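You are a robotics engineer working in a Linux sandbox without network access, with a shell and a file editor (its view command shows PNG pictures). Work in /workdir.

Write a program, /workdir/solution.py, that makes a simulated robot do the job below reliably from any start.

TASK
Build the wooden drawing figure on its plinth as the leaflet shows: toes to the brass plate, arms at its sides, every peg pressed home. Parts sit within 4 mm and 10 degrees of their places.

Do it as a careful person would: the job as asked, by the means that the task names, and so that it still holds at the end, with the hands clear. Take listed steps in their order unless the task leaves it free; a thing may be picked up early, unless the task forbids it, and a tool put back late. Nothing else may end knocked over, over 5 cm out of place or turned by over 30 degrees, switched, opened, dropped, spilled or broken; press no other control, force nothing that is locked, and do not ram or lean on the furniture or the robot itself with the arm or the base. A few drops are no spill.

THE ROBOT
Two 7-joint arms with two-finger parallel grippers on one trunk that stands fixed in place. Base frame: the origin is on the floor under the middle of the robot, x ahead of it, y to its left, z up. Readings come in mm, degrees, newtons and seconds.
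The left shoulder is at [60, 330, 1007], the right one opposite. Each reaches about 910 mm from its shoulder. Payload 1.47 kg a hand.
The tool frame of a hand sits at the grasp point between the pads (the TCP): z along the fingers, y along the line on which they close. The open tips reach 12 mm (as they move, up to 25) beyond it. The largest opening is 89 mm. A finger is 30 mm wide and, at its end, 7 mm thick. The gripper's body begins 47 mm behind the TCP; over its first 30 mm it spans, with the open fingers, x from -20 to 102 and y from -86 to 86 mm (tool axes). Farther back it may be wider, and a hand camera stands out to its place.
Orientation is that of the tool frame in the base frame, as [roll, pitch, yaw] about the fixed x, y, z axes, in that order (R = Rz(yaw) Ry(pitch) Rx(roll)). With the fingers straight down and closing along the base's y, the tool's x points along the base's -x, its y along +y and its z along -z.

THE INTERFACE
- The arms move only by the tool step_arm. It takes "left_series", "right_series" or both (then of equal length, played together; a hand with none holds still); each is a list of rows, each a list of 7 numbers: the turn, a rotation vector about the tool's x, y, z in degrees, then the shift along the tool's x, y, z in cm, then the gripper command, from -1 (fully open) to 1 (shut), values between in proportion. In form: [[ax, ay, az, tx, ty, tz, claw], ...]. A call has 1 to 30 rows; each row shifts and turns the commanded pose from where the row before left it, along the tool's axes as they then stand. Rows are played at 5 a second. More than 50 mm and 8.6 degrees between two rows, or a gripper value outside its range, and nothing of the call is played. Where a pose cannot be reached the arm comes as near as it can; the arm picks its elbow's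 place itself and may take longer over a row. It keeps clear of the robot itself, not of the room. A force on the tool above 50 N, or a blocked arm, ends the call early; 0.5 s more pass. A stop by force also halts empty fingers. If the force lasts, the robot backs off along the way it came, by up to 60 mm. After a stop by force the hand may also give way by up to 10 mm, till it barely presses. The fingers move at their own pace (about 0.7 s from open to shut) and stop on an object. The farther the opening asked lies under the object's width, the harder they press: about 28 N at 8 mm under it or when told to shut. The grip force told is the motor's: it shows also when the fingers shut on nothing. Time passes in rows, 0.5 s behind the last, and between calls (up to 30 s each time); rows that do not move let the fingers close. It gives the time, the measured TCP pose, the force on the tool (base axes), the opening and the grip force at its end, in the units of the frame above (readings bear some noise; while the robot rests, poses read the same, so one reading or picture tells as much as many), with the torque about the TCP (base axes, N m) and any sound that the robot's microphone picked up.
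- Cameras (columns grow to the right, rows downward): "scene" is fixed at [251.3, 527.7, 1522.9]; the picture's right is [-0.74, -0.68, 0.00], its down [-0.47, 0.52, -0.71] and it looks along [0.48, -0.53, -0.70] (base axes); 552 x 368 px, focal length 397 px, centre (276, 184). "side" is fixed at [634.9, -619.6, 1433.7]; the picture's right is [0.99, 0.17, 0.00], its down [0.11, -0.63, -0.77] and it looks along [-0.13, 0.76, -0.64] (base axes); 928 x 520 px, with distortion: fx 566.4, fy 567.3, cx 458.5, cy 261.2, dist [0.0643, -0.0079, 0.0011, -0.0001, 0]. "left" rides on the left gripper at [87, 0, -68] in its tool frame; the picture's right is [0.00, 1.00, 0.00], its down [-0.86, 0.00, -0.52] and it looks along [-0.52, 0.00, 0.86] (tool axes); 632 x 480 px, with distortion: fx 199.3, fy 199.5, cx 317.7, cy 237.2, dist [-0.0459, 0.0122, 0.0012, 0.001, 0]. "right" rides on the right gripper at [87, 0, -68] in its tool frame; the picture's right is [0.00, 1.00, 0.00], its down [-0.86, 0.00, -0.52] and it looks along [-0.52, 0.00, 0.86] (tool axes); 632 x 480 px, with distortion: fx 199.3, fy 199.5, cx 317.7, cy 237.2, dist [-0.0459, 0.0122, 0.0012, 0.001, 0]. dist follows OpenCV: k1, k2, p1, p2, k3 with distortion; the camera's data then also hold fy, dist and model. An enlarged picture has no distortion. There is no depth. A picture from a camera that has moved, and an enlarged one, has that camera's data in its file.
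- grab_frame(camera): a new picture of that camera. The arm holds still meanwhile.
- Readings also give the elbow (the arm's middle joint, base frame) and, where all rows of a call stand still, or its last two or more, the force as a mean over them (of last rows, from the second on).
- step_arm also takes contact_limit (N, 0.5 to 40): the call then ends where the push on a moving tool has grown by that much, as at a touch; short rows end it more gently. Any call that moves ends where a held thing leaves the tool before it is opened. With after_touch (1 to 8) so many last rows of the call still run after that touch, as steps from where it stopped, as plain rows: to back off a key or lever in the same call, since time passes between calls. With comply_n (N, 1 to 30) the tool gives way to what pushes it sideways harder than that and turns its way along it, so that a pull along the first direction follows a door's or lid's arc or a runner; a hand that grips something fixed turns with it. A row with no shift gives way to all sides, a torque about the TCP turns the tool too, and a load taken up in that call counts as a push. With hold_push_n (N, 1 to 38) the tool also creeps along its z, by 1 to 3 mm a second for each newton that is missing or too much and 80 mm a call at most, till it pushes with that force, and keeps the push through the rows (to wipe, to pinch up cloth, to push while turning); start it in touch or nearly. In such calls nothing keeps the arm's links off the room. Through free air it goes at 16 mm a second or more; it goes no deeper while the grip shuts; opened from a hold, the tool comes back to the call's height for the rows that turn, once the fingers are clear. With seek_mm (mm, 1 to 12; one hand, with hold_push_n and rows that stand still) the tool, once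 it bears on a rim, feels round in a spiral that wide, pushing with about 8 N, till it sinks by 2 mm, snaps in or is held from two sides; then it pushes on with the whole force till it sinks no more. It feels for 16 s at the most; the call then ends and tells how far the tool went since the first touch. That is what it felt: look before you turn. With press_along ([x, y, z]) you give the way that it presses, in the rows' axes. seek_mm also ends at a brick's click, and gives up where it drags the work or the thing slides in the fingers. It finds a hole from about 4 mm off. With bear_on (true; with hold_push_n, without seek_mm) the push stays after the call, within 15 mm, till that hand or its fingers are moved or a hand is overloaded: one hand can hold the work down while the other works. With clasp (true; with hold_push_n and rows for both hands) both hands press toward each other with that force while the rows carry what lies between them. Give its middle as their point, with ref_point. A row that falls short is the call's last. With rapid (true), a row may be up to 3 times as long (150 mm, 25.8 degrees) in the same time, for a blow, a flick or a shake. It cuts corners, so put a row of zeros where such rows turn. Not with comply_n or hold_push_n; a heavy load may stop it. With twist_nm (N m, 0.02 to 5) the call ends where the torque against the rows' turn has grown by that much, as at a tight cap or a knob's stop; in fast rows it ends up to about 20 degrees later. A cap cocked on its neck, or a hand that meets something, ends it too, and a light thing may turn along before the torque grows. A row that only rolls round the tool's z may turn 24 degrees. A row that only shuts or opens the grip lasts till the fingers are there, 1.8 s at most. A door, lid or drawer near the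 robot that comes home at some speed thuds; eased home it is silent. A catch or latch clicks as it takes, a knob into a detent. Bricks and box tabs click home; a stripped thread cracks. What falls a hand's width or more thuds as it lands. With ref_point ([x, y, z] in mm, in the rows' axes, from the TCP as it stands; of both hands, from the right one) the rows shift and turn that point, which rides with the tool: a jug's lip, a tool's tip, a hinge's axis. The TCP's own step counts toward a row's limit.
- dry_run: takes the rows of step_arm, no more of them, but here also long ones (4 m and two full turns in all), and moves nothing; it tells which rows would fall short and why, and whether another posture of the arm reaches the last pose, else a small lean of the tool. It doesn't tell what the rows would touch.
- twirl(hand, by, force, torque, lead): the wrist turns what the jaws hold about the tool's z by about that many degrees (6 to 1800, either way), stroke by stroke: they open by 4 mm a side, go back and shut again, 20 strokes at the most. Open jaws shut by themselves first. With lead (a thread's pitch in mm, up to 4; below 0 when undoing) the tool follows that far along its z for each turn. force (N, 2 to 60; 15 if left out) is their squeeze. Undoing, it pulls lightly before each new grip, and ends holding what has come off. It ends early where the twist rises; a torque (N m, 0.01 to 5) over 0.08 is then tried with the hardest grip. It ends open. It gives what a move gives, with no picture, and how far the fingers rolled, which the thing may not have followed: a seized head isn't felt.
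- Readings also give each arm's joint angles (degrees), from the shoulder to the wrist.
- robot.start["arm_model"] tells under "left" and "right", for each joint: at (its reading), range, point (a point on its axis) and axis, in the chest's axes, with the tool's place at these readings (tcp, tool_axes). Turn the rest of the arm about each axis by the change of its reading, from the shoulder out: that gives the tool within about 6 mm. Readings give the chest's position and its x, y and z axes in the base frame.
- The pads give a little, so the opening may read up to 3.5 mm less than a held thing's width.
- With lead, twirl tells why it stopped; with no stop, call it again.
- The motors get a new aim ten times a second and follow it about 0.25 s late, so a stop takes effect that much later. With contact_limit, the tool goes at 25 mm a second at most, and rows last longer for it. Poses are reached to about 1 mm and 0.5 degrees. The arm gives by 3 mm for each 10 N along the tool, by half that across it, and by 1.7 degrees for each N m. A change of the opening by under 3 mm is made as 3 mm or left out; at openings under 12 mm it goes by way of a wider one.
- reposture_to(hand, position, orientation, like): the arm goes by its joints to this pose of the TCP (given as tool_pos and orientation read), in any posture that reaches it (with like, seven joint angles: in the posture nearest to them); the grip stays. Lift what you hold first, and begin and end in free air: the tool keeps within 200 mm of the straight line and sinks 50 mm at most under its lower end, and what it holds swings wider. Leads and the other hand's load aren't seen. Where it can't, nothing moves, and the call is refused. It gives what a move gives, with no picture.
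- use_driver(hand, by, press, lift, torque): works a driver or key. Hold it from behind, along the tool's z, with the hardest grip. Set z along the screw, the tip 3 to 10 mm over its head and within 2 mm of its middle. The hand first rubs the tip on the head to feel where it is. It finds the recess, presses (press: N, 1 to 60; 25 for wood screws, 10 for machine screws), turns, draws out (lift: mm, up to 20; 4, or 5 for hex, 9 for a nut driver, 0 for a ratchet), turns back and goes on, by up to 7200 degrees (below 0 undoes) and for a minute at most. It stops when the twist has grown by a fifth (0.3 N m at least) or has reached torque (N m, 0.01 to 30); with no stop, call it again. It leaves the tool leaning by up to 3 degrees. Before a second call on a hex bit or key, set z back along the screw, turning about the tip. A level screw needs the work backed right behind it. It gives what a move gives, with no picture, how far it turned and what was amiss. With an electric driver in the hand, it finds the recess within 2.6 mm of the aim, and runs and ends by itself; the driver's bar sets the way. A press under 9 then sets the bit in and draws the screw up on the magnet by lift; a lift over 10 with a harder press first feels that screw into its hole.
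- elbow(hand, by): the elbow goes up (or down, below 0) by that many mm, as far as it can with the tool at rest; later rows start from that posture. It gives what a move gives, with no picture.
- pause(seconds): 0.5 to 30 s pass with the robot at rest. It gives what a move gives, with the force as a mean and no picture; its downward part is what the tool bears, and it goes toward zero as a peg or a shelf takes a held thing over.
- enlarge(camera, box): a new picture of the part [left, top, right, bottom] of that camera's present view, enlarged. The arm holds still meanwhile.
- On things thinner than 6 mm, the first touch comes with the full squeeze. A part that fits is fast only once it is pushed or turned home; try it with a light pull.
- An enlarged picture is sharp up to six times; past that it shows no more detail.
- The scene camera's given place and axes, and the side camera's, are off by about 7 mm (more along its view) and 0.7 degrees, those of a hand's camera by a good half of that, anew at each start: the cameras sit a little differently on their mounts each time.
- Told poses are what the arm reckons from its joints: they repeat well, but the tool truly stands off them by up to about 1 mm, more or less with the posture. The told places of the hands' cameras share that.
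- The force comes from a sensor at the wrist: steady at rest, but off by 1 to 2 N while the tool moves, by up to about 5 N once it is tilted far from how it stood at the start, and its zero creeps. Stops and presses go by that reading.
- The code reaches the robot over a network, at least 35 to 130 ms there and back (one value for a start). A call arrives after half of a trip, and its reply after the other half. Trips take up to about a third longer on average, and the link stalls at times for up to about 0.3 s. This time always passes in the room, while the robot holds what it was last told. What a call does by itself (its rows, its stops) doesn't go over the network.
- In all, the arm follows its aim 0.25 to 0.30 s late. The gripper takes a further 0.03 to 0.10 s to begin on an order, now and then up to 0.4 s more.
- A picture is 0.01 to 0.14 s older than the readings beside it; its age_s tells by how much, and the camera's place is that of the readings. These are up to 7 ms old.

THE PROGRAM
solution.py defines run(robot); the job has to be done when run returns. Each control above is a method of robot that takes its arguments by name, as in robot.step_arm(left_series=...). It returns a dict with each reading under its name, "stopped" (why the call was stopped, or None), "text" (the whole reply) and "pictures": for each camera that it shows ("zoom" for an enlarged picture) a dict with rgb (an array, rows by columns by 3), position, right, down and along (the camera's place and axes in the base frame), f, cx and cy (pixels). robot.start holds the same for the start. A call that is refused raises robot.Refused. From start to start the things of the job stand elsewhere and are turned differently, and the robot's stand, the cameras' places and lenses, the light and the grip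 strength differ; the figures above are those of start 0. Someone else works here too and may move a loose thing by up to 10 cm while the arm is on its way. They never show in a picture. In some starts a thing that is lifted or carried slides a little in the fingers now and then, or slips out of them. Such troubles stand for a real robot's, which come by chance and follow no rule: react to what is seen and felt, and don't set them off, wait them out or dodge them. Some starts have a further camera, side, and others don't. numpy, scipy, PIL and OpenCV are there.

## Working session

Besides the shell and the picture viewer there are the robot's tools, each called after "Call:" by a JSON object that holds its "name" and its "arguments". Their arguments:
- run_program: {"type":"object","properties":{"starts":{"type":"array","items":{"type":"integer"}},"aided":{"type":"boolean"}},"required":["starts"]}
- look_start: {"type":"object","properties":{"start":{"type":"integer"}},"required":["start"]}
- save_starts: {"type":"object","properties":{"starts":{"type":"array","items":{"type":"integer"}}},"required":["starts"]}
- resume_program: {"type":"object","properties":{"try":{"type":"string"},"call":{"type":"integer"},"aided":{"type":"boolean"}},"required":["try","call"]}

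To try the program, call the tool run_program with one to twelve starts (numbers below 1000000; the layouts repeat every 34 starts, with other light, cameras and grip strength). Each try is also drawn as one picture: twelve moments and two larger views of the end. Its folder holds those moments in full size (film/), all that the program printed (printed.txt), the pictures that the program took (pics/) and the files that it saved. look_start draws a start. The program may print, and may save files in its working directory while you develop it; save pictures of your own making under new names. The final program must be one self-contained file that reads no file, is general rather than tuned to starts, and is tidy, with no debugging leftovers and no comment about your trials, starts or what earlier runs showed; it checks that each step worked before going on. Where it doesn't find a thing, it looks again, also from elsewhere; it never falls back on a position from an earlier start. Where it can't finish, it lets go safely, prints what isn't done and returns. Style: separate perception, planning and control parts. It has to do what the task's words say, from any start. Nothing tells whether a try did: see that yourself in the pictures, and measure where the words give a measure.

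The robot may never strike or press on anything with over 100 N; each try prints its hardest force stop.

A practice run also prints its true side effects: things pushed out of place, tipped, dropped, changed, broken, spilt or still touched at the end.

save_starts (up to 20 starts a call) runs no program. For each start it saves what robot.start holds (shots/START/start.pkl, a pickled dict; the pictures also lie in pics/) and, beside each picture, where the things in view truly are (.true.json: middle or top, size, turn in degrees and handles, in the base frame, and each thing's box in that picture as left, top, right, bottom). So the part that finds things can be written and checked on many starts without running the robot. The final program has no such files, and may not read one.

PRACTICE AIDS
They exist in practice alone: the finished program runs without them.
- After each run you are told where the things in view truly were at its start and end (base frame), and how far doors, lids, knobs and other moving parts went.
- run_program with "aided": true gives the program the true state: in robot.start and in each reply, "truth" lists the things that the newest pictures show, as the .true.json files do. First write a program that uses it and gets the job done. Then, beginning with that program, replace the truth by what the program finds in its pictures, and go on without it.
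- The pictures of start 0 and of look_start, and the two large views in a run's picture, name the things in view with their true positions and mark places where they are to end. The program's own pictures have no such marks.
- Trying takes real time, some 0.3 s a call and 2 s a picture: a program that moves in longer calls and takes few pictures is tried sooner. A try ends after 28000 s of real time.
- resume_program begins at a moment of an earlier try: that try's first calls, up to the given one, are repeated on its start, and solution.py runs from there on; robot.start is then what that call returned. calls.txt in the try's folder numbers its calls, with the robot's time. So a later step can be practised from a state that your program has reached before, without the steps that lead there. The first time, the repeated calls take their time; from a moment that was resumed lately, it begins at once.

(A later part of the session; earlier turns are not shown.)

Call:
{"name": "run_program", "arguments": {"starts": [84,85,86,87,88,90,91,92,93,97,110,114], "aided": true}}

```text
start 84: the program ran to its end; ended at 1544 s after 1174 calls; force stops 0; side effects: none; picture: runs/040_start84/film.png
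truly, at the start (base frame, mm): figure plinth middle [695.0, 46.0, 749.0], turned -2.0 degrees; wooden pelvis middle [674.0, -118.0, 770.0], turned -82.0 degrees; wooden arm middle [741.0, -119.0, 840.0], turned 98.0 degrees; wooden arm middle [750.0, -177.0, 840.0], turned -82.0 degrees; wooden foot middle [606.0, 270.0, 764.0], turned -90.0 degrees; wooden shin middle [665.0, 270.0, 785.0], turned -90.0 degrees; wooden thigh middle [720.0, 270.0, 786.0], turned -90.0 degrees; wooden foot middle [570.0, 204.0, 749.0], turned -75.0 degrees; wooden shin middle [720.0, 190.0, 785.0], turned -90.0 degrees; wooden thigh middle [556.0, 310.0, 752.0], turned 168.0 degrees; waist ball middle [615.0, -111.0, 763.0], turned -82.0 degrees; wooden chest piece middle [699.0, -234.0, 771.0], turned -132.0 degrees; wooden neck middle [623.0, -165.0, 760.0], turned -82.0 degrees; wooden head middle [630.0, -220.0, 771.0], turned -82.0 degrees; leg board middle [665.0, 230.0, 748.0], turned -90.0 degrees
truly, at the end (base frame, mm): figure plinth middle [694.0, 46.0, 749.0], turned -2.0 degrees; wooden pelvis middle [695.0, 46.0, 923.0], turned -1.0 degrees; wooden arm middle [724.0, 45.0, 956.0], turned -2.0 degrees; wooden arm middle [665.0, 46.0, 956.0], turned -180.0 degrees; wooden foot middle [710.0, 35.0, 765.0], turned -2.0 degrees; wooden shin middle [711.0, 45.0, 808.0], turned -120.0 degrees; wooden thigh middle [711.0, 45.0, 873.0], turned -122.0 degrees; wooden foot middle [678.0, 35.0, 765.0], turned -2.0 degrees; wooden shin middle [678.0, 46.0, 808.0], turned -60.0 degrees; wooden thigh middle [678.0, 46.0, 873.0], turned 178.0 degrees; waist ball middle [695.0, 46.0, 950.0], turned -166.0 degrees; wooden chest piece middle [695.0, 46.0, 991.0], turned 178.0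 degrees; wooden neck middle [695.0, 46.0, 1022.0], turned -76.0 degrees; wooden head middle [694.0, 46.0, 1048.0], turned -59.0 degrees
foot: it is not where it was seen
The figure is built.

start 85: the program ran to its end; ended at 1498 s after 1118 calls; force stops 0; side effects: none; picture: runs/040_start85/film.png
truly, at the start (base frame, mm): figure plinth middle [638.0, 59.0, 749.0], turned 102.0 degrees; wooden pelvis middle [659.0, -124.0, 770.0], turned -88.0 degrees; wooden arm middle [725.0, -133.0, 840.0], turned 92.0 degrees; wooden arm middle [727.0, -192.0, 840.0], turned -88.0 degrees; wooden foot middle [601.0, 278.0, 764.0], turned -89.0 degrees; wooden shin middle [660.0, 279.0, 785.0], turned -89.0 degrees; wooden thigh middle [715.0, 281.0, 786.0], turned -89.0 degrees; wooden foot middle [554.0, 218.0, 749.0], turned 92.0 degrees; wooden shin middle [684.0, 341.0, 749.0], turned 61.0 degrees; wooden thigh middle [662.0, 199.0, 786.0], turned -89.0 degrees; waist ball middle [600.0, -111.0, 763.0], turned -88.0 degrees; wooden chest piece middle [708.0, -281.0, 754.0], turned -86.0 degrees; wooden neck middle [553.0, -199.0, 747.0], turned 155.0 degrees; wooden head middle [603.0, -221.0, 771.0], turned -88.0 degrees; leg board middle [661.0, 239.0, 748.0], turned -89.0 degrees
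truly, at the end (base frame, mm): figure plinth middle [638.0, 59.0, 749.0], turned 102.0 degrees; wooden pelvis middle [638.0, 59.0, 923.0], turned -78.0 degrees; wooden arm middle [631.0, 88.0, 956.0], turned 103.0 degrees; wooden arm middle [644.0, 30.0, 956.0], turned -77.0 degrees; wooden foot middle [652.0, 45.0, 765.0], turned 101.0 degrees; wooden shin middle [641.0, 43.0, 808.0], turned -121.0 degrees; wooden thigh middle [635.0, 75.0, 873.0], turned 177.0 degrees; wooden foot middle [645.0, 77.0, 765.0], turned 103.0 degrees; wooden shin middle [635.0, 75.0, 808.0], turned 162.0 degrees; wooden thigh middle [641.0, 43.0, 873.0], turned -107.0 degrees; waist ball middle [638.0, 59.0, 950.0], turned -48.0 degrees; wooden chest piece middle [638.0, 59.0, 991.0], turned 102.0 degrees; wooden neck middle [638.0, 59.0, 1022.0], turned 172.0 degrees; wooden head middle [638.0, 59.0, 1048.0], turned -77.0 degrees
The figure is built.

start 86: the program ran to its end; ended at 1768 s after 1401 calls; force stops 0; side effects: none; picture: runs/040_start86/film.png
truly, at the start (base frame, mm): figure plinth middle [542.0, -13.0, 749.0], turned -122.0 degrees; wooden pelvis middle [567.0, -164.0, 770.0], turned -95.0 degrees; wooden arm middle [632.0, -180.0, 840.0], turned 85.0 degrees; wooden arm middle [628.0, -239.0, 840.0], turned -95.0 degrees; wooden foot middle [551.0, 300.0, 749.0], turned 22.0 degrees; wooden shin middle [463.0, 214.0, 749.0], turned -165.0 degrees; wooden thigh middle [626.0, 223.0, 786.0], turned -95.0 degrees; wooden foot middle [474.0, 107.0, 749.0], turned -30.0 degrees; wooden shin middle [430.0, 138.0, 749.0], turned -107.0 degrees; wooden thigh middle [564.0, 148.0, 786.0], turned -95.0 degrees; waist ball middle [511.0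, -145.0, 763.0], turned -95.0 degrees; wooden chest piece middle [561.0, -249.0, 784.0], turned -95.0 degrees; wooden neck middle [469.0, -177.0, 747.0], turned 111.0 degrees; wooden head middle [502.0, -254.0, 771.0], turned -95.0 degrees; leg board middle [568.0, 188.0, 748.0], turned -95.0 degrees; trunk board middle [564.0, -204.0, 821.0], turned -95.0 degrees
truly, at the end (base frame, mm): figure plinth middle [542.0, -13.0, 749.0], turned -122.0 degrees; wooden pelvis middle [542.0, -13.0, 923.0], turned 59.0 degrees; wooden arm middle [526.0, -38.0, 956.0], turned -123.0 degrees; wooden arm middle [557.0, 13.0, 956.0], turned 59.0 degrees; wooden foot middle [541.0, 6.0, 765.0], turned -122.0 degrees; wooden shin middle [534.0, -26.0, 808.0], turned 178.0 degrees; wooden thigh middle [533.0, -26.0, 873.0], turned -3.0 degrees; wooden foot middle [524.0, -21.0, 765.0], turned -122.0 degrees; wooden shin middle [550.0, 1.0, 808.0], turned 100.0 degrees; wooden thigh middle [550.0, 1.0, 873.0], turned -121.0 degrees; waist ball middle [542.0, -13.0, 950.0], turned 1.0 degrees; wooden chest piece middle [542.0, -13.0, 991.0], turned -121.0 degrees; wooden neck middle [542.0, -13.0, 1022.0], turned -108.0 degrees; wooden head middle [542.0, -13.0, 1048.0], turned -105.0 degrees; trunk board middle [565.0, -204.0, 821.0], turned -95.0 degrees
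foot: it does not show in the fingers
pelvis: the right hand was held up: stopped in row 6 (right hand): the held thing left the tool; the commanded pose is now the measured one
The figure is built.

start 87: the program ran to its end; ended at 1627 s after 1173 calls; force stops 0; side effects: none; picture: runs/040_start87/film.png
truly, at the start (base frame, mm): figure plinth middle [713.0, -86.0, 749.0], turned -93.0 degrees; wooden pelvis middle [665.0, -210.0, 770.0], turned -90.0 degrees; wooden arm middle [731.0, -220.0, 840.0], turned 90.0 degrees; wooden arm middle [731.0, -280.0, 840.0], turned -90.0 degrees; wooden foot middle [606.0, 170.0, 764.0], turned -90.0 degrees; wooden shin middle [580.0, 230.0, 749.0], turned 101.0 degrees; wooden thigh middle [720.0, 170.0, 786.0], turned -90.0 degrees; wooden foot middle [606.0, 90.0, 764.0], turned -90.0 degrees; wooden shin middle [661.0, 246.0, 749.0], turned 87.0 degrees; wooden thigh middle [615.0, 23.0, 752.0], turned -75.0 degrees; waist ball middle [551.0, -144.0, 755.0], turned -179.0 degrees; wooden chest piece middle [711.0, -348.0, 766.0], turned -19.0 degrees; wooden neck middle [562.0, -219.0, 747.0], turned 96.0 degrees; wooden head middle [607.0, -305.0, 771.0], turned -90.0 degrees; leg board middle [665.0, 130.0, 748.0], turned -90.0 degrees; trunk board middle [665.0, -250.0, 821.0], turned -90.0 degrees
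truly, at the end (base frame, mm): figure plinth middle [712.0, -86.0, 749.0], turned -93.0 degrees; wooden pelvis middle [712.0, -85.0, 923.0], turned 87.0 degrees; wooden arm middle [731.0, -220.0, 840.0], turned 90.0 degrees; wooden arm middle [731.0, -279.0, 840.0], turned -90.0 degrees; wooden foot middle [702.0, -69.0, 765.0], turned -93.0 degrees; wooden shin middle [711.0, -102.0, 808.0], turned -153.0 degrees; wooden thigh middle [713.0, -70.0, 873.0], turned -108.0 degrees; wooden foot middle [701.0, -101.0, 765.0], turned -93.0 degrees; wooden shin middle [713.0, -70.0, 808.0], turned -73.0 degrees; wooden thigh middle [711.0, -102.0, 873.0], turned 58.0 degrees; waist ball middle [551.0, -144.0, 755.0], turned -179.0 degrees; wooden chest piece middle [711.0, -347.0, 766.0], turned -19.0 degrees; wooden neck middle [562.0, -219.0, 747.0], turned 96.0 degrees; wooden head middle [607.0, -305.0, 771.0], turned -90.0 degrees
waist ball: it was not found
waist ball: it was not found
waist ball: it was not found
waist ball: it was not found
waist ball: it was not found
waist ball: it was not found
Not done. waist ball: not pressed into its place; chest: not pressed into its place; neck: not pressed into its place; left arm: not pressed into its place; right arm: not pressed into its place; head: not pressed into its place.

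start 88: the program ran to its end; ended at 1392 s after 1100 calls; force stops 0; side effects: none; picture: runs/040_start88/film.png
truly, at the start (base frame, mm): figure plinth middle [663.0, -69.0, 749.0], turned -100.0 degrees; wooden pelvis middle [676.0, -207.0, 770.0], turned -92.0 degrees; wooden arm middle [741.0, -220.0, 840.0], turned 88.0 degrees; wooden arm middle [739.0, -279.0, 840.0], turned -92.0 degrees; wooden foot middle [749.0, 242.0, 749.0], turned -46.0 degrees; wooden shin middle [665.0, 170.0, 785.0], turned -90.0 degrees; wooden thigh middle [768.0, 159.0, 752.0], turned -48.0 degrees; wooden foot middle [606.0, 90.0, 764.0], turned -90.0 degrees; wooden shin middle [720.0, 90.0, 785.0], turned -90.0 degrees; wooden thigh middle [667.0, 239.0, 752.0], turned 93.0 degrees; waist ball middle [618.0, -190.0, 763.0], turned -92.0 degrees; wooden chest piece middle [693.0, -345.0, 766.0], turned 7.0 degrees; wooden neck middle [616.0, -245.0, 760.0], turned -92.0 degrees; wooden head middle [614.0, -300.0, 771.0], turned -92.0 degrees
truly, at the end (base frame, mm): figure plinth middle [663.0, -70.0, 749.0], turned -100.0 degrees; wooden pelvis middle [662.0, -69.0, 923.0], turned 79.0 degrees; wooden arm middle [668.0, -40.0, 956.0], turned 79.0 degrees; wooden arm middle [657.0, -99.0, 956.0], turned -100.0 degrees; wooden foot middle [649.0, -84.0, 765.0], turned -99.0 degrees; wooden shin middle [666.0, -54.0, 808.0], turned -114.0 degrees; wooden thigh middle [660.0, -85.0, 873.0], turned 99.0 degrees; wooden foot middle [655.0, -52.0, 765.0], turned -100.0 degrees; wooden shin middle [660.0, -85.0, 808.0], turned -56.0 degrees; wooden thigh middle [666.0, -54.0, 873.0], turned 49.0 degrees; waist ball middle [662.0, -69.0, 950.0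], turned 49.0 degrees; wooden chest piece middle [662.0, -69.0, 991.0], turned 80.0 degrees; wooden neck middle [662.0, -69.0, 1022.0], turned -55.0 degrees; wooden head middle [662.0, -69.0, 1048.0], turned -56.0 degrees
The figure is built.

start 90: the program ran to its end; ended at 1596 s after 1167 calls; force stops 0; side effects: none; picture: runs/040_start90/film.png
truly, at the start (base frame, mm): figure plinth middle [656.0, -81.0, 749.0], turned -87.0 degrees; wooden pelvis middle [616.0, -211.0, 770.0], turned -88.0 degrees; wooden arm middle [682.0, -219.0, 840.0], turned 92.0 degrees; wooden arm middle [684.0, -278.0, 840.0], turned -88.0 degrees; wooden foot middle [612.0, 241.0, 749.0], turned 22.0 degrees; wooden shin middle [531.0, 35.0, 749.0], turned 48.0 degrees; wooden thigh middle [670.0, 170.0, 786.0], turned -90.0 degrees; wooden foot middle [502.0, 116.0, 749.0], turned 136.0 degrees; wooden shin middle [670.0, 90.0, 785.0], turned -90.0 degrees; wooden thigh middle [615.0, 90.0, 786.0], turned -90.0 degrees; waist ball middle [558.0, -198.0, 763.0], turned -88.0 degrees; wooden chest piece middle [653.0, -358.0, 754.0], turned -78.0 degrees; wooden neck middle [560.0, -253.0, 760.0], turned -88.0 degrees; wooden head middle [561.0, -308.0, 771.0], turned -88.0 degrees; trunk board middle [617.0, -251.0, 821.0], turned -88.0 degrees; leg board middle [615.0, 130.0, 748.0], turned -90.0 degrees
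truly, at the end (base frame, mm): figure plinth middle [656.0, -81.0, 749.0], turned -87.0 degrees; wooden pelvis middle [656.0, -81.0, 923.0], turned 93.0 degrees; wooden arm middle [654.0, -52.0, 956.0], turned 92.0 degrees; wooden arm middle [657.0, -111.0, 956.0], turned -87.0 degrees; wooden foot middle [646.0, -98.0, 765.0], turned -87.0 degrees; wooden shin middle [655.0, -65.0, 808.0], turned 138.0 degrees; wooden thigh middle [655.0, -65.0, 873.0], turned -131.0 degrees; wooden foot middle [644.0, -66.0, 765.0], turned -86.0 degrees; wooden shin middle [657.0, -97.0, 808.0], turned -100.0 degrees; wooden thigh middle [657.0, -97.0, 873.0], turned -118.0 degrees; waist ball middle [656.0, -81.0, 950.0], turned 32.0 degrees; wooden chest piece middle [655.0, -81.0, 991.0], turned -87.0 degrees; wooden neck middle [655.0, -81.0, 1022.0], turned -56.0 degrees; wooden head middle [656.0, -81.0, 1048.0], turned -57.0 degrees
The figure is built.

start 91: the program ran to its end; ended at 1935 s after 1437 calls; force stops 0; side effects: none; picture: runs/040_start91/film.png
truly, at the start (base frame, mm): figure plinth middle [704.0, -13.0, 749.0], turned -88.0 degrees; wooden pelvis middle [665.0, -160.0, 770.0], turned -90.0 degrees; wooden arm middle [731.0, -170.0, 840.0], turned 90.0 degrees; wooden arm middle [731.0, -230.0, 840.0], turned -90.0 degrees; wooden foot middle [606.0, 220.0, 764.0], turned -90.0 degrees; wooden shin middle [665.0, 220.0, 785.0], turned -90.0 degrees; wooden thigh middle [720.0, 220.0, 786.0], turned -90.0 degrees; wooden foot middle [576.0, 276.0, 750.0], turned 111.0 degrees; wooden shin middle [591.0, 80.0, 749.0], turned 101.0 degrees; wooden thigh middle [733.0, 285.0, 752.0], turned 98.0 degrees; waist ball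 middle [534.0, -106.0, 754.0], turned -65.0 degrees; wooden chest piece middle [682.0, -311.0, 754.0], turned 84.0 degrees; wooden neck middle [607.0, -200.0, 760.0], turned -90.0 degrees; wooden head middle [607.0, -255.0, 771.0], turned -90.0 degrees
truly, at the end (base frame, mm): figure plinth middle [704.0, -13.0, 749.0], turned -88.0 degrees; wooden pelvis middle [704.0, -13.0, 923.0], turned 91.0 degrees; wooden arm middle [703.0, 17.0, 956.0], turned 91.0 degrees; wooden arm middle [704.0, -43.0, 956.0], turned -89.0 degrees; wooden foot middle [693.0, -29.0, 765.0], turned -88.0 degrees; wooden shin middle [704.0, -29.0, 808.0], turned 107.0 degrees; wooden thigh middle [704.0, -29.0, 873.0], turned -103.0 degrees; wooden foot middle [692.0, 2.0, 765.0], turned -86.0 degrees; wooden shin middle [703.0, 3.0, 808.0], turned -86.0 degrees; wooden thigh middle [703.0, 3.0, 873.0], turned 122.0 degrees; waist ball middle [704.0, -13.0, 950.0], turned 117.0 degrees; wooden chest piece middle [704.0, -13.0, 991.0], turned 92.0 degrees; wooden neck middle [704.0, -13.0, 1022.0], turned -74.0 degrees; wooden head middle [703.0, -13.0, 1048.0], turned -78.0 degrees
shin: the right arm was held up: stopped (left hand): the held thing left the tool; the commanded pose is now the measured one
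thigh: the fingers met something on their way down
chest: the right arm was held up: stopped (right hand): the held thing left the tool; the commanded pose is now the measured one
The figure is built.

start 92: the program ran to its end; ended at 1567 s after 1215 calls; force stops 0; side effects: none; picture: runs/040_start92/film.png
truly, at the start (base frame, mm): figure plinth middle [551.0, 86.0, 749.0], turned -11.0 degrees; wooden pelvis middle [568.0, -69.0, 770.0], turned -86.0 degrees; wooden arm middle [635.0, -76.0, 840.0], turned 94.0 degrees; wooden arm middle [638.0, -135.0, 840.0], turned -86.0 degrees; wooden foot middle [518.0, 412.0, 749.0], turned 85.0 degrees; wooden shin middle [565.0, 320.0, 785.0], turned -90.0 degrees; wooden thigh middle [620.0, 320.0, 786.0], turned -90.0 degrees; wooden foot middle [506.0, 240.0, 764.0], turned -90.0 degrees; wooden shin middle [645.0, 381.0, 749.0], turned 69.0 degrees; wooden thigh middle [565.0, 240.0, 786.0], turned -90.0 degrees; waist ball middle [461.0, -100.0, 754.0], turned -37.0 degrees; wooden chest piece middle [620.0, -227.0, 754.0], turned 110.0 degrees; wooden neck middle [533.0, -17.0, 747.0], turned -91.0 degrees; wooden head middle [516.0, -168.0, 771.0], turned -86.0 degrees; trunk board middle [571.0, -109.0, 821.0], turned -86.0 degrees
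truly, at the end (base frame, mm): figure plinth middle [551.0, 86.0, 749.0], turned -11.0 degrees; wooden pelvis middle [551.0, 86.0, 923.0], turned -11.0 degrees; wooden arm middle [522.0, 91.0, 956.0], turned 169.0 degrees; wooden arm middle [580.0, 81.0, 956.0], turned -12.0 degrees; wooden foot middle [533.0, 79.0, 765.0], turned -12.0 degrees; wooden shin middle [567.0, 83.0, 808.0], turned -116.0 degrees; wooden thigh middle [536.0, 89.0, 873.0], turned -55.0 degrees; wooden foot middle [565.0, 72.0, 765.0], turned -11.0 degrees; wooden shin middle [536.0, 89.0, 808.0], turned -156.0 degrees; wooden thigh middle [567.0, 83.0, 873.0], turned -116.0 degrees; waist ball middle [551.0, 86.0, 950.0], turned 94.0 degrees; wooden chest piece middle [551.0, 86.0, 991.0], turned 170.0 degrees; wooden neck middle [551.0, 86.0, 1022.0], turned -102.0 degrees; wooden head middle [551.0, 86.0, 1048.0], turned 80.0 degrees; leg board middle [565.0, 280.0, 748.0], turned -90.0 degrees
The figure is built.

start 93: the program ran to its end; ended at 1457 s after 1099 calls; force stops 0; side effects: none; picture: runs/040_start93/film.png
truly, at the start (base frame, mm): figure plinth middle [609.0, -108.0, 749.0], turned -152.0 degrees; wooden pelvis middle [597.0, -266.0, 770.0], turned -78.0 degrees; wooden arm middle [664.0, -263.0, 840.0], turned 102.0 degrees; wooden arm middle [675.0, -321.0, 840.0], turned -78.0 degrees; wooden foot middle [662.0, 176.0, 749.0], turned -165.0 degrees; wooden shin middle [618.0, 119.0, 785.0], turned -90.0 degrees; wooden thigh middle [728.0, 114.0, 752.0], turned 6.0 degrees; wooden foot middle [541.0, 140.0, 764.0], turned 83.0 degrees; wooden shin middle [673.0, 39.0, 785.0], turned -90.0 degrees; wooden thigh middle [478.0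, 72.0, 752.0], turned 60.0 degrees; waist ball middle [537.0, -263.0, 763.0], turned -78.0 degrees; wooden chest piece middle [614.0, -349.0, 784.0], turned -78.0 degrees; wooden neck middle [548.0, -317.0, 760.0], turned -78.0 degrees; wooden head middle [559.0, -371.0, 771.0], turned -78.0 degrees; leg board middle [618.0, 79.0, 748.0], turned -90.0 degrees
truly, at the end (base frame, mm): figure plinth middle [609.0, -108.0, 749.0], turned -152.0 degrees; wooden pelvis middle [609.0, -108.0, 923.0], turned 28.0 degrees; wooden arm middle [583.0, -121.0, 956.0], turned -152.0 degrees; wooden arm middle [635.0, -93.0, 956.0], turned 31.0 degrees; wooden foot middle [590.0, -106.0, 765.0], turned -152.0 degrees; wooden shin middle [623.0, -100.0, 808.0], turned -105.0 degrees; wooden thigh middle [595.0, -115.0, 873.0], turned -16.0 degrees; wooden foot middle [618.0, -91.0, 765.0], turned -152.0 degrees; wooden shin middle [595.0, -115.0, 808.0], turned -61.0 degrees; wooden thigh middle [623.0, -100.0, 873.0], turned -51.0 degrees; waist ball middle [609.0, -107.0, 950.0], turned 116.0 degrees; wooden chest piece middle [609.0, -107.0, 991.0], turned -153.0 degrees; wooden neck middle [609.0, -107.0, 1022.0], turned -58.0 degrees; wooden head middle [609.0, -108.0, 1048.0], turned -62.0 degrees; trunk board middle [606.0, -305.0, 821.0], turned -78.0 degrees
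The figure is built.

start 97: the program ran to its end; ended at 1299 s after 1052 calls; force stops 0; side effects: none; picture: runs/040_start97/film.png
truly, at the start (base frame, mm): figure plinth middle [605.0, -6.0, 749.0], turned -88.0 degrees; wooden pelvis middle [542.0, -156.0, 770.0], turned -87.0 degrees; wooden arm middle [608.0, -164.0, 840.0], turned 93.0 degrees; wooden arm middle [611.0, -222.0, 840.0], turned -87.0 degrees; wooden foot middle [487.0, 138.0, 764.0], turned 102.0 degrees; wooden shin middle [565.0, 220.0, 785.0], turned -90.0 degrees; wooden thigh middle [620.0, 220.0, 786.0], turned -90.0 degrees; wooden foot middle [489.0, 80.0, 750.0], turned -100.0 degrees; wooden shin middle [620.0, 140.0, 785.0], turned -90.0 degrees; wooden thigh middle [560.0, 280.0, 752.0], turned 66.0 degrees; waist ball middle [483.0, -144.0, 763.0], turned -87.0 degrees; wooden chest piece middle [546.0, -241.0, 784.0], turned -87.0 degrees; wooden neck middle [486.0, -199.0, 760.0], turned -87.0 degrees; wooden head middle [489.0, -254.0, 771.0], turned -87.0 degrees; trunk board middle [544.0, -196.0, 821.0], turned -87.0 degrees; leg board middle [565.0, 180.0, 748.0], turned -90.0 degrees
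truly, at the end (base frame, mm): figure plinth middle [605.0, -6.0, 749.0], turned -88.0 degrees; wooden pelvis middle [605.0, -7.0, 923.0], turned 92.0 degrees; wooden arm middle [604.0, 23.0, 956.0], turned 92.0 degrees; wooden arm middle [607.0, -37.0, 956.0], turned -88.0 degrees; wooden foot middle [595.0, -23.0, 765.0], turned -89.0 degrees; wooden shin middle [606.0, -22.0, 808.0], turned -118.0 degrees; wooden thigh middle [606.0, -22.0, 873.0], turned -119.0 degrees; wooden foot middle [594.0, 9.0, 765.0], turned -88.0 degrees; wooden shin middle [605.0, 10.0, 808.0], turned -179.0 degrees; wooden thigh middle [605.0, 10.0, 873.0], turned -43.0 degrees; waist ball middle [605.0, -7.0, 950.0], turned -43.0 degrees; wooden chest piece middle [605.0, -7.0, 991.0], turned -88.0 degrees; wooden neck middle [605.0, -7.0, 1022.0], turned -101.0 degrees; wooden head middle [605.0, -6.0, 1048.0], turned -132.0 degrees; trunk board middle [544.0, -196.0, 821.0], turned -87.0 degrees
The figure is built.

start 110: the program ran to its end; ended at 1572 s after 1181 calls; force stops 0; side effects: none; picture: runs/040_start110/film.png
truly, at the start (base frame, mm): figure plinth middle [710.0, -125.0, 749.0], turned -88.0 degrees; wooden pelvis middle [675.0, -269.0, 770.0], turned -85.0 degrees; wooden arm middle [741.0, -274.0, 840.0], turned 95.0 degrees; wooden arm middle [746.0, -333.0, 840.0], turned -85.0 degrees; wooden foot middle [674.0, 200.0, 749.0], turned -10.0 degrees; wooden shin middle [653.0, 127.0, 785.0], turned -89.0 degrees; wooden thigh middle [708.0, 128.0, 786.0], turned -89.0 degrees; wooden foot middle [596.0, 45.0, 764.0], turned -89.0 degrees; wooden shin middle [588.0, -31.0, 749.0], turned -107.0 degrees; wooden thigh middle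 [631.0, 193.0, 752.0], turned 58.0 degrees; waist ball middle [616.0, -259.0, 763.0], turned -85.0 degrees; wooden chest piece middle [682.0, -353.0, 784.0], turned -85.0 degrees; wooden neck middle [620.0, -313.0, 760.0], turned -85.0 degrees; wooden head middle [625.0, -368.0, 771.0], turned -85.0 degrees; trunk board middle [678.0, -309.0, 821.0], turned -85.0 degrees
truly, at the end (base frame, mm): figure plinth middle [709.0, -125.0, 749.0], turned -88.0 degrees; wooden pelvis middle [709.0, -125.0, 923.0], turned 92.0 degrees; wooden arm middle [708.0, -95.0, 956.0], turned 91.0 degrees; wooden arm middle [710.0, -155.0, 956.0], turned -86.0 degrees; wooden foot middle [698.0, -109.0, 765.0], turned -88.0 degrees; wooden shin middle [710.0, -141.0, 808.0], turned -117.0 degrees; wooden thigh middle [710.0, -141.0, 873.0], turned -118.0 degrees; wooden foot middle [699.0, -142.0, 765.0], turned -86.0 degrees; wooden shin middle [709.0, -109.0, 808.0], turned 74.0 degrees; wooden thigh middle [709.0, -109.0, 873.0], turned 168.0 degrees; waist ball middle [709.0, -125.0, 950.0], turned -118.0 degrees; wooden chest piece middle [709.0, -125.0, 991.0], turned -88.0 degrees; wooden neck middle [709.0, -125.0, 1022.0], turned -86.0 degrees; wooden head middle [709.0, -125.0, 1048.0], turned -43.0 degrees
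The figure is built.

start 114: the program ran to its end; ended at 2002 s after 1556 calls; force stops 0; side effects: none; picture: runs/040_start114/film.png
truly, at the start (base frame, mm): figure plinth middle [693.0, 40.0, 749.0], turned -159.0 degrees; wooden pelvis middle [715.0, -110.0, 770.0], turned -90.0 degrees; wooden arm middle [781.0, -120.0, 840.0], turned 90.0 degrees; wooden arm middle [781.0, -180.0, 840.0], turned -90.0 degrees; wooden foot middle [634.0, 346.0, 749.0], turned 52.0 degrees; wooden shin middle [698.0, 279.0, 785.0], turned -85.0 degrees; wooden thigh middle [753.0, 285.0, 786.0], turned -85.0 degrees; wooden foot middle [604.0, 206.0, 749.0], turned -42.0 degrees; wooden shin middle [634.0, 136.0, 749.0], turned -64.0 degrees; wooden thigh middle [594.0, 294.0, 752.0], turned 164.0 degrees; waist ball middle [657.0, -95.0, 763.0], turned -90.0 degrees; wooden chest piece middle [802.0, -264.0, 755.0], turned -105.0 degrees; wooden neck middle [615.0, -166.0, 747.0], turned -99.0 degrees; wooden head middle [657.0, -205.0, 771.0], turned -90.0 degrees
truly, at the end (base frame, mm): figure plinth middle [692.0, 39.0, 749.0], turned -159.0 degrees; wooden pelvis middle [692.0, 40.0, 923.0], turned -159.0 degrees; wooden arm middle [664.0, 30.0, 956.0], turned -163.0 degrees; wooden arm middle [721.0, 49.0, 956.0], turned 16.0 degrees; wooden foot middle [703.0, 55.0, 765.0], turned -159.0 degrees; wooden shin middle [707.0, 45.0, 808.0], turned -99.0 degrees; wooden thigh middle [707.0, 45.0, 873.0], turned -99.0 degrees; wooden foot middle [674.0, 44.0, 765.0], turned -159.0 degrees; wooden shin middle [677.0, 34.0, 808.0], turned 156.0 degrees; wooden thigh middle [677.0, 34.0, 873.0], turned 53.0 degrees; waist ball middle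 [692.0, 40.0, 950.0], turned -115.0 degrees; wooden chest piece middle [692.0, 40.0, 991.0], turned 22.0 degrees; wooden neck middle [692.0, 40.0, 1022.0], turned -127.0 degrees; wooden head middle [693.0, 39.0, 1048.0], turned -71.0 degrees
foot: the left arm was held up: stopped (left hand): the held thing left the tool; the commanded pose is now the measured one
The figure is built.
```

```bash
cd /workdir; ls; wc -l src/*.py; cat dev/lg.sh; dev/lg.sh 040_start87 200 | tail -60; cat /tmp/p7.txt | tail -40
```

```text
dev
pics
runs
shots
solution.py
src
start0
   102 src/00_head.py
   133 src/10_shapes.py
   100 src/20_kit.py
   174 src/30_robot.py
   104 src/40_view.py
   186 src/42_fit.py
   236 src/44_search.py
   290 src/46_scene.py
   157 src/60_space.py
   464 src/70_grips.py
   159 src/80_hand.py
   123 src/85_rig.py
   451 src/90_job.py
  2679 total
#!/bin/bash
cut -c1-${2:-150} /workdir/runs/$1*/log.txt | grep -v " held \|placing\|creep.*\] $\|recheck\|shut\|snap $\|pressed home\|STATE\| figure \|  match\|posture off\| press .*\* \| check .* dz -\?0" | uniq -f1
 220 surveyed cpu 27 missing ['waist ball'] plinth [712.6 -86.4] -93.4 leaflet [888. 149.] -91
 220 PLAN foot lean 0 [606. 170. 764.] left direct cost 3.24 w 16.10 open 32.10 tilt 30 cpu 2
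 267 creep left [ 0.9 -0.2  4.6] F [0.4 0.1 0.2] STOP
 270 press 1 3.0:3 -2.4:1(3,-1) -2.5:0 lat 3.3 off [1.  0.5]
 270 seated foot 0.67 [-0.1  0.1 -0.7] [-0.2 -0.3  0.1] v [25, 26]
 280 seated foot 0.66 [0.1 0.1 0.5] [-0.1 -0.1 -0.1] v [27, 28]
 280 DONE right foot
 280 PLAN foot lean 0 [606.  90. 764.] right direct cost 4.67 w 16.10 open 32.10 tilt 45 cpu 1
 346 creep right [0.2 0.  4.8] F [0.1 0.  0. ] STOP
 349 press -0 3.1:2 -1.9:-0(2,1) -2.2:1(-1,-1) lat 1.6 off [-0.  -0.2]
 349 seated foot 0.61 [-0.  -0.2 -0.8] [0.5 0.7 0.3] v [34, 35]
 359 seated foot 0.68 [-0.  -0.5  0. ] [-0.1  0.7  0.2] v [36, 37]
 359 DONE left foot
 359 PLAN shin lean 85 [660. 245. 749.] left direct cost 4.47 w 19.10 open 35.10 tilt 40 cpu 4
 439 seated shin 0.78 [-0.2 -0.1 -0.1] [-0.2  0.6  0. ] v [43, 44]
 439 DONE right shin
 439 PLAN shin lean 85 [580. 230. 749.] left direct cost 4.89 w 19.10 open 35.10 tilt 5 cpu 3
 522 seated shin 0.77 [ 0.2 -0.2 -0.2] [-0.1 -0.   0. ] v [50, 51]
 522 DONE left shin
 522 PLAN thigh lean 0 [720. 170. 786.] left direct cost 1.93 w 26.20 open 42.20 tilt 30 cpu 6
 594 seated thigh 0.73 [-0.2 -0.   0.2] [-0.  -0.1  0. ] v [57, 58]
 594 DONE right thigh
 594 PLAN thigh lean 85 [614.  23. 752.] left HANDOVER cost 10.75 w 74.00 open 88.80 tilt 5 cpu 4
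 631 HANDOVER [648.   2. 847.] w 26.20 gap 4.85
 659 handed right
 706 seated thigh 0.76 [-0.1 -0.1  0.1] [-0.3 -0.1  0. ] v [69, 70]
 706 DONE left thigh
 706 PLAN pelvis lean 0 [ 665. -211.  770.] right direct cost 5.90 w 35.20 open 51.20 tilt 15 cpu 1
 768 press 23 2.2:0 2.2:2 2.1:6 1.9:11 1.8:15 1.7:20 1.4:23 1.5:1 lat 0.8 off [-0.5  0.3]
 771 seated pelvis 0.81 [-0.1  0.3  0.1] [ 0.1 -0.3  0. ] v [78, 79]
 797 press 31 4.2:3 4.2:8 4.1:12 4.1:17 4.1:22 4.1:26 4.1:31 4.2:2 lat 0.3 off [-0.1  0.1]
 798 seated pelvis 0.82 [-0.1  0.1  0. ] [ 0.2  0.1 -0.1] v [81, 82]
 798 DONE pelvis
 874 surveyed cpu 15 missing ['waist ball'] plinth [712.2 -86. ] -93.3 leaflet [888. 149.] -91
 874 >> waist ball: it was not found
 963 surveyed cpu 16 missing ['waist ball'] plinth [712.3 -86.1] -93.3 leaflet [888. 149.] -91
 963 >> waist ball: it was not found
1051 surveyed cpu 18 missing ['waist ball'] plinth [712.4 -86.1] -93.4 leaflet [889. 148.] -92
1051 >> waist ball: it was not found
1141 surveyed cpu 17 missing ['waist ball'] plinth [712.3 -86.2] -93.4 leaflet [888. 149.] -91
1141 >> waist ball: it was not found
1234 surveyed cpu 18 missing ['waist ball'] plinth [712.5 -86.1] -93.4 leaflet [888. 149.] -91
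1234 >> waist ball: it was not found
1332 surveyed cpu 18 missing ['waist ball'] plinth [712.6 -86.1] -93.4 leaflet [889. 149.] -91
1332 >> waist ball: it was not found
1428 surveyed cpu 18 missing ['waist ball'] plinth [712.5 -85.9] -93.3 leaflet [888. 149.] -91
1428 >> waist ball: it was not found
1514 surveyed cpu 17 missing ['waist ball'] plinth [712.3 -86.2] -93.4 leaflet [888. 149.] -91
1514 >> waist ball: it was not found
1607 surveyed cpu 16 missing ['waist ball'] plinth [712.6 -86.2] -93.3 leaflet [888. 149.] -91
1607 >> waist ball: it was not found
1627 >> Not done. waist ball: not pressed into its place; chest: not pressed into its place; neck: not pressed into its place; left arm: not pressed into its place; right arm: not pressed into its pla
1627 real 1482 cpu 233
 0 
 1 
 2 
 3 
 4 
 5 
 6 
 7 
 8 
 9 
10 
11 
12 
13 
14 
15 
16 
17 
18 
19 
20 
21 
22 
23 
24 
25 
26 
27 
28 
29 
30 
31 
32 
33 
```

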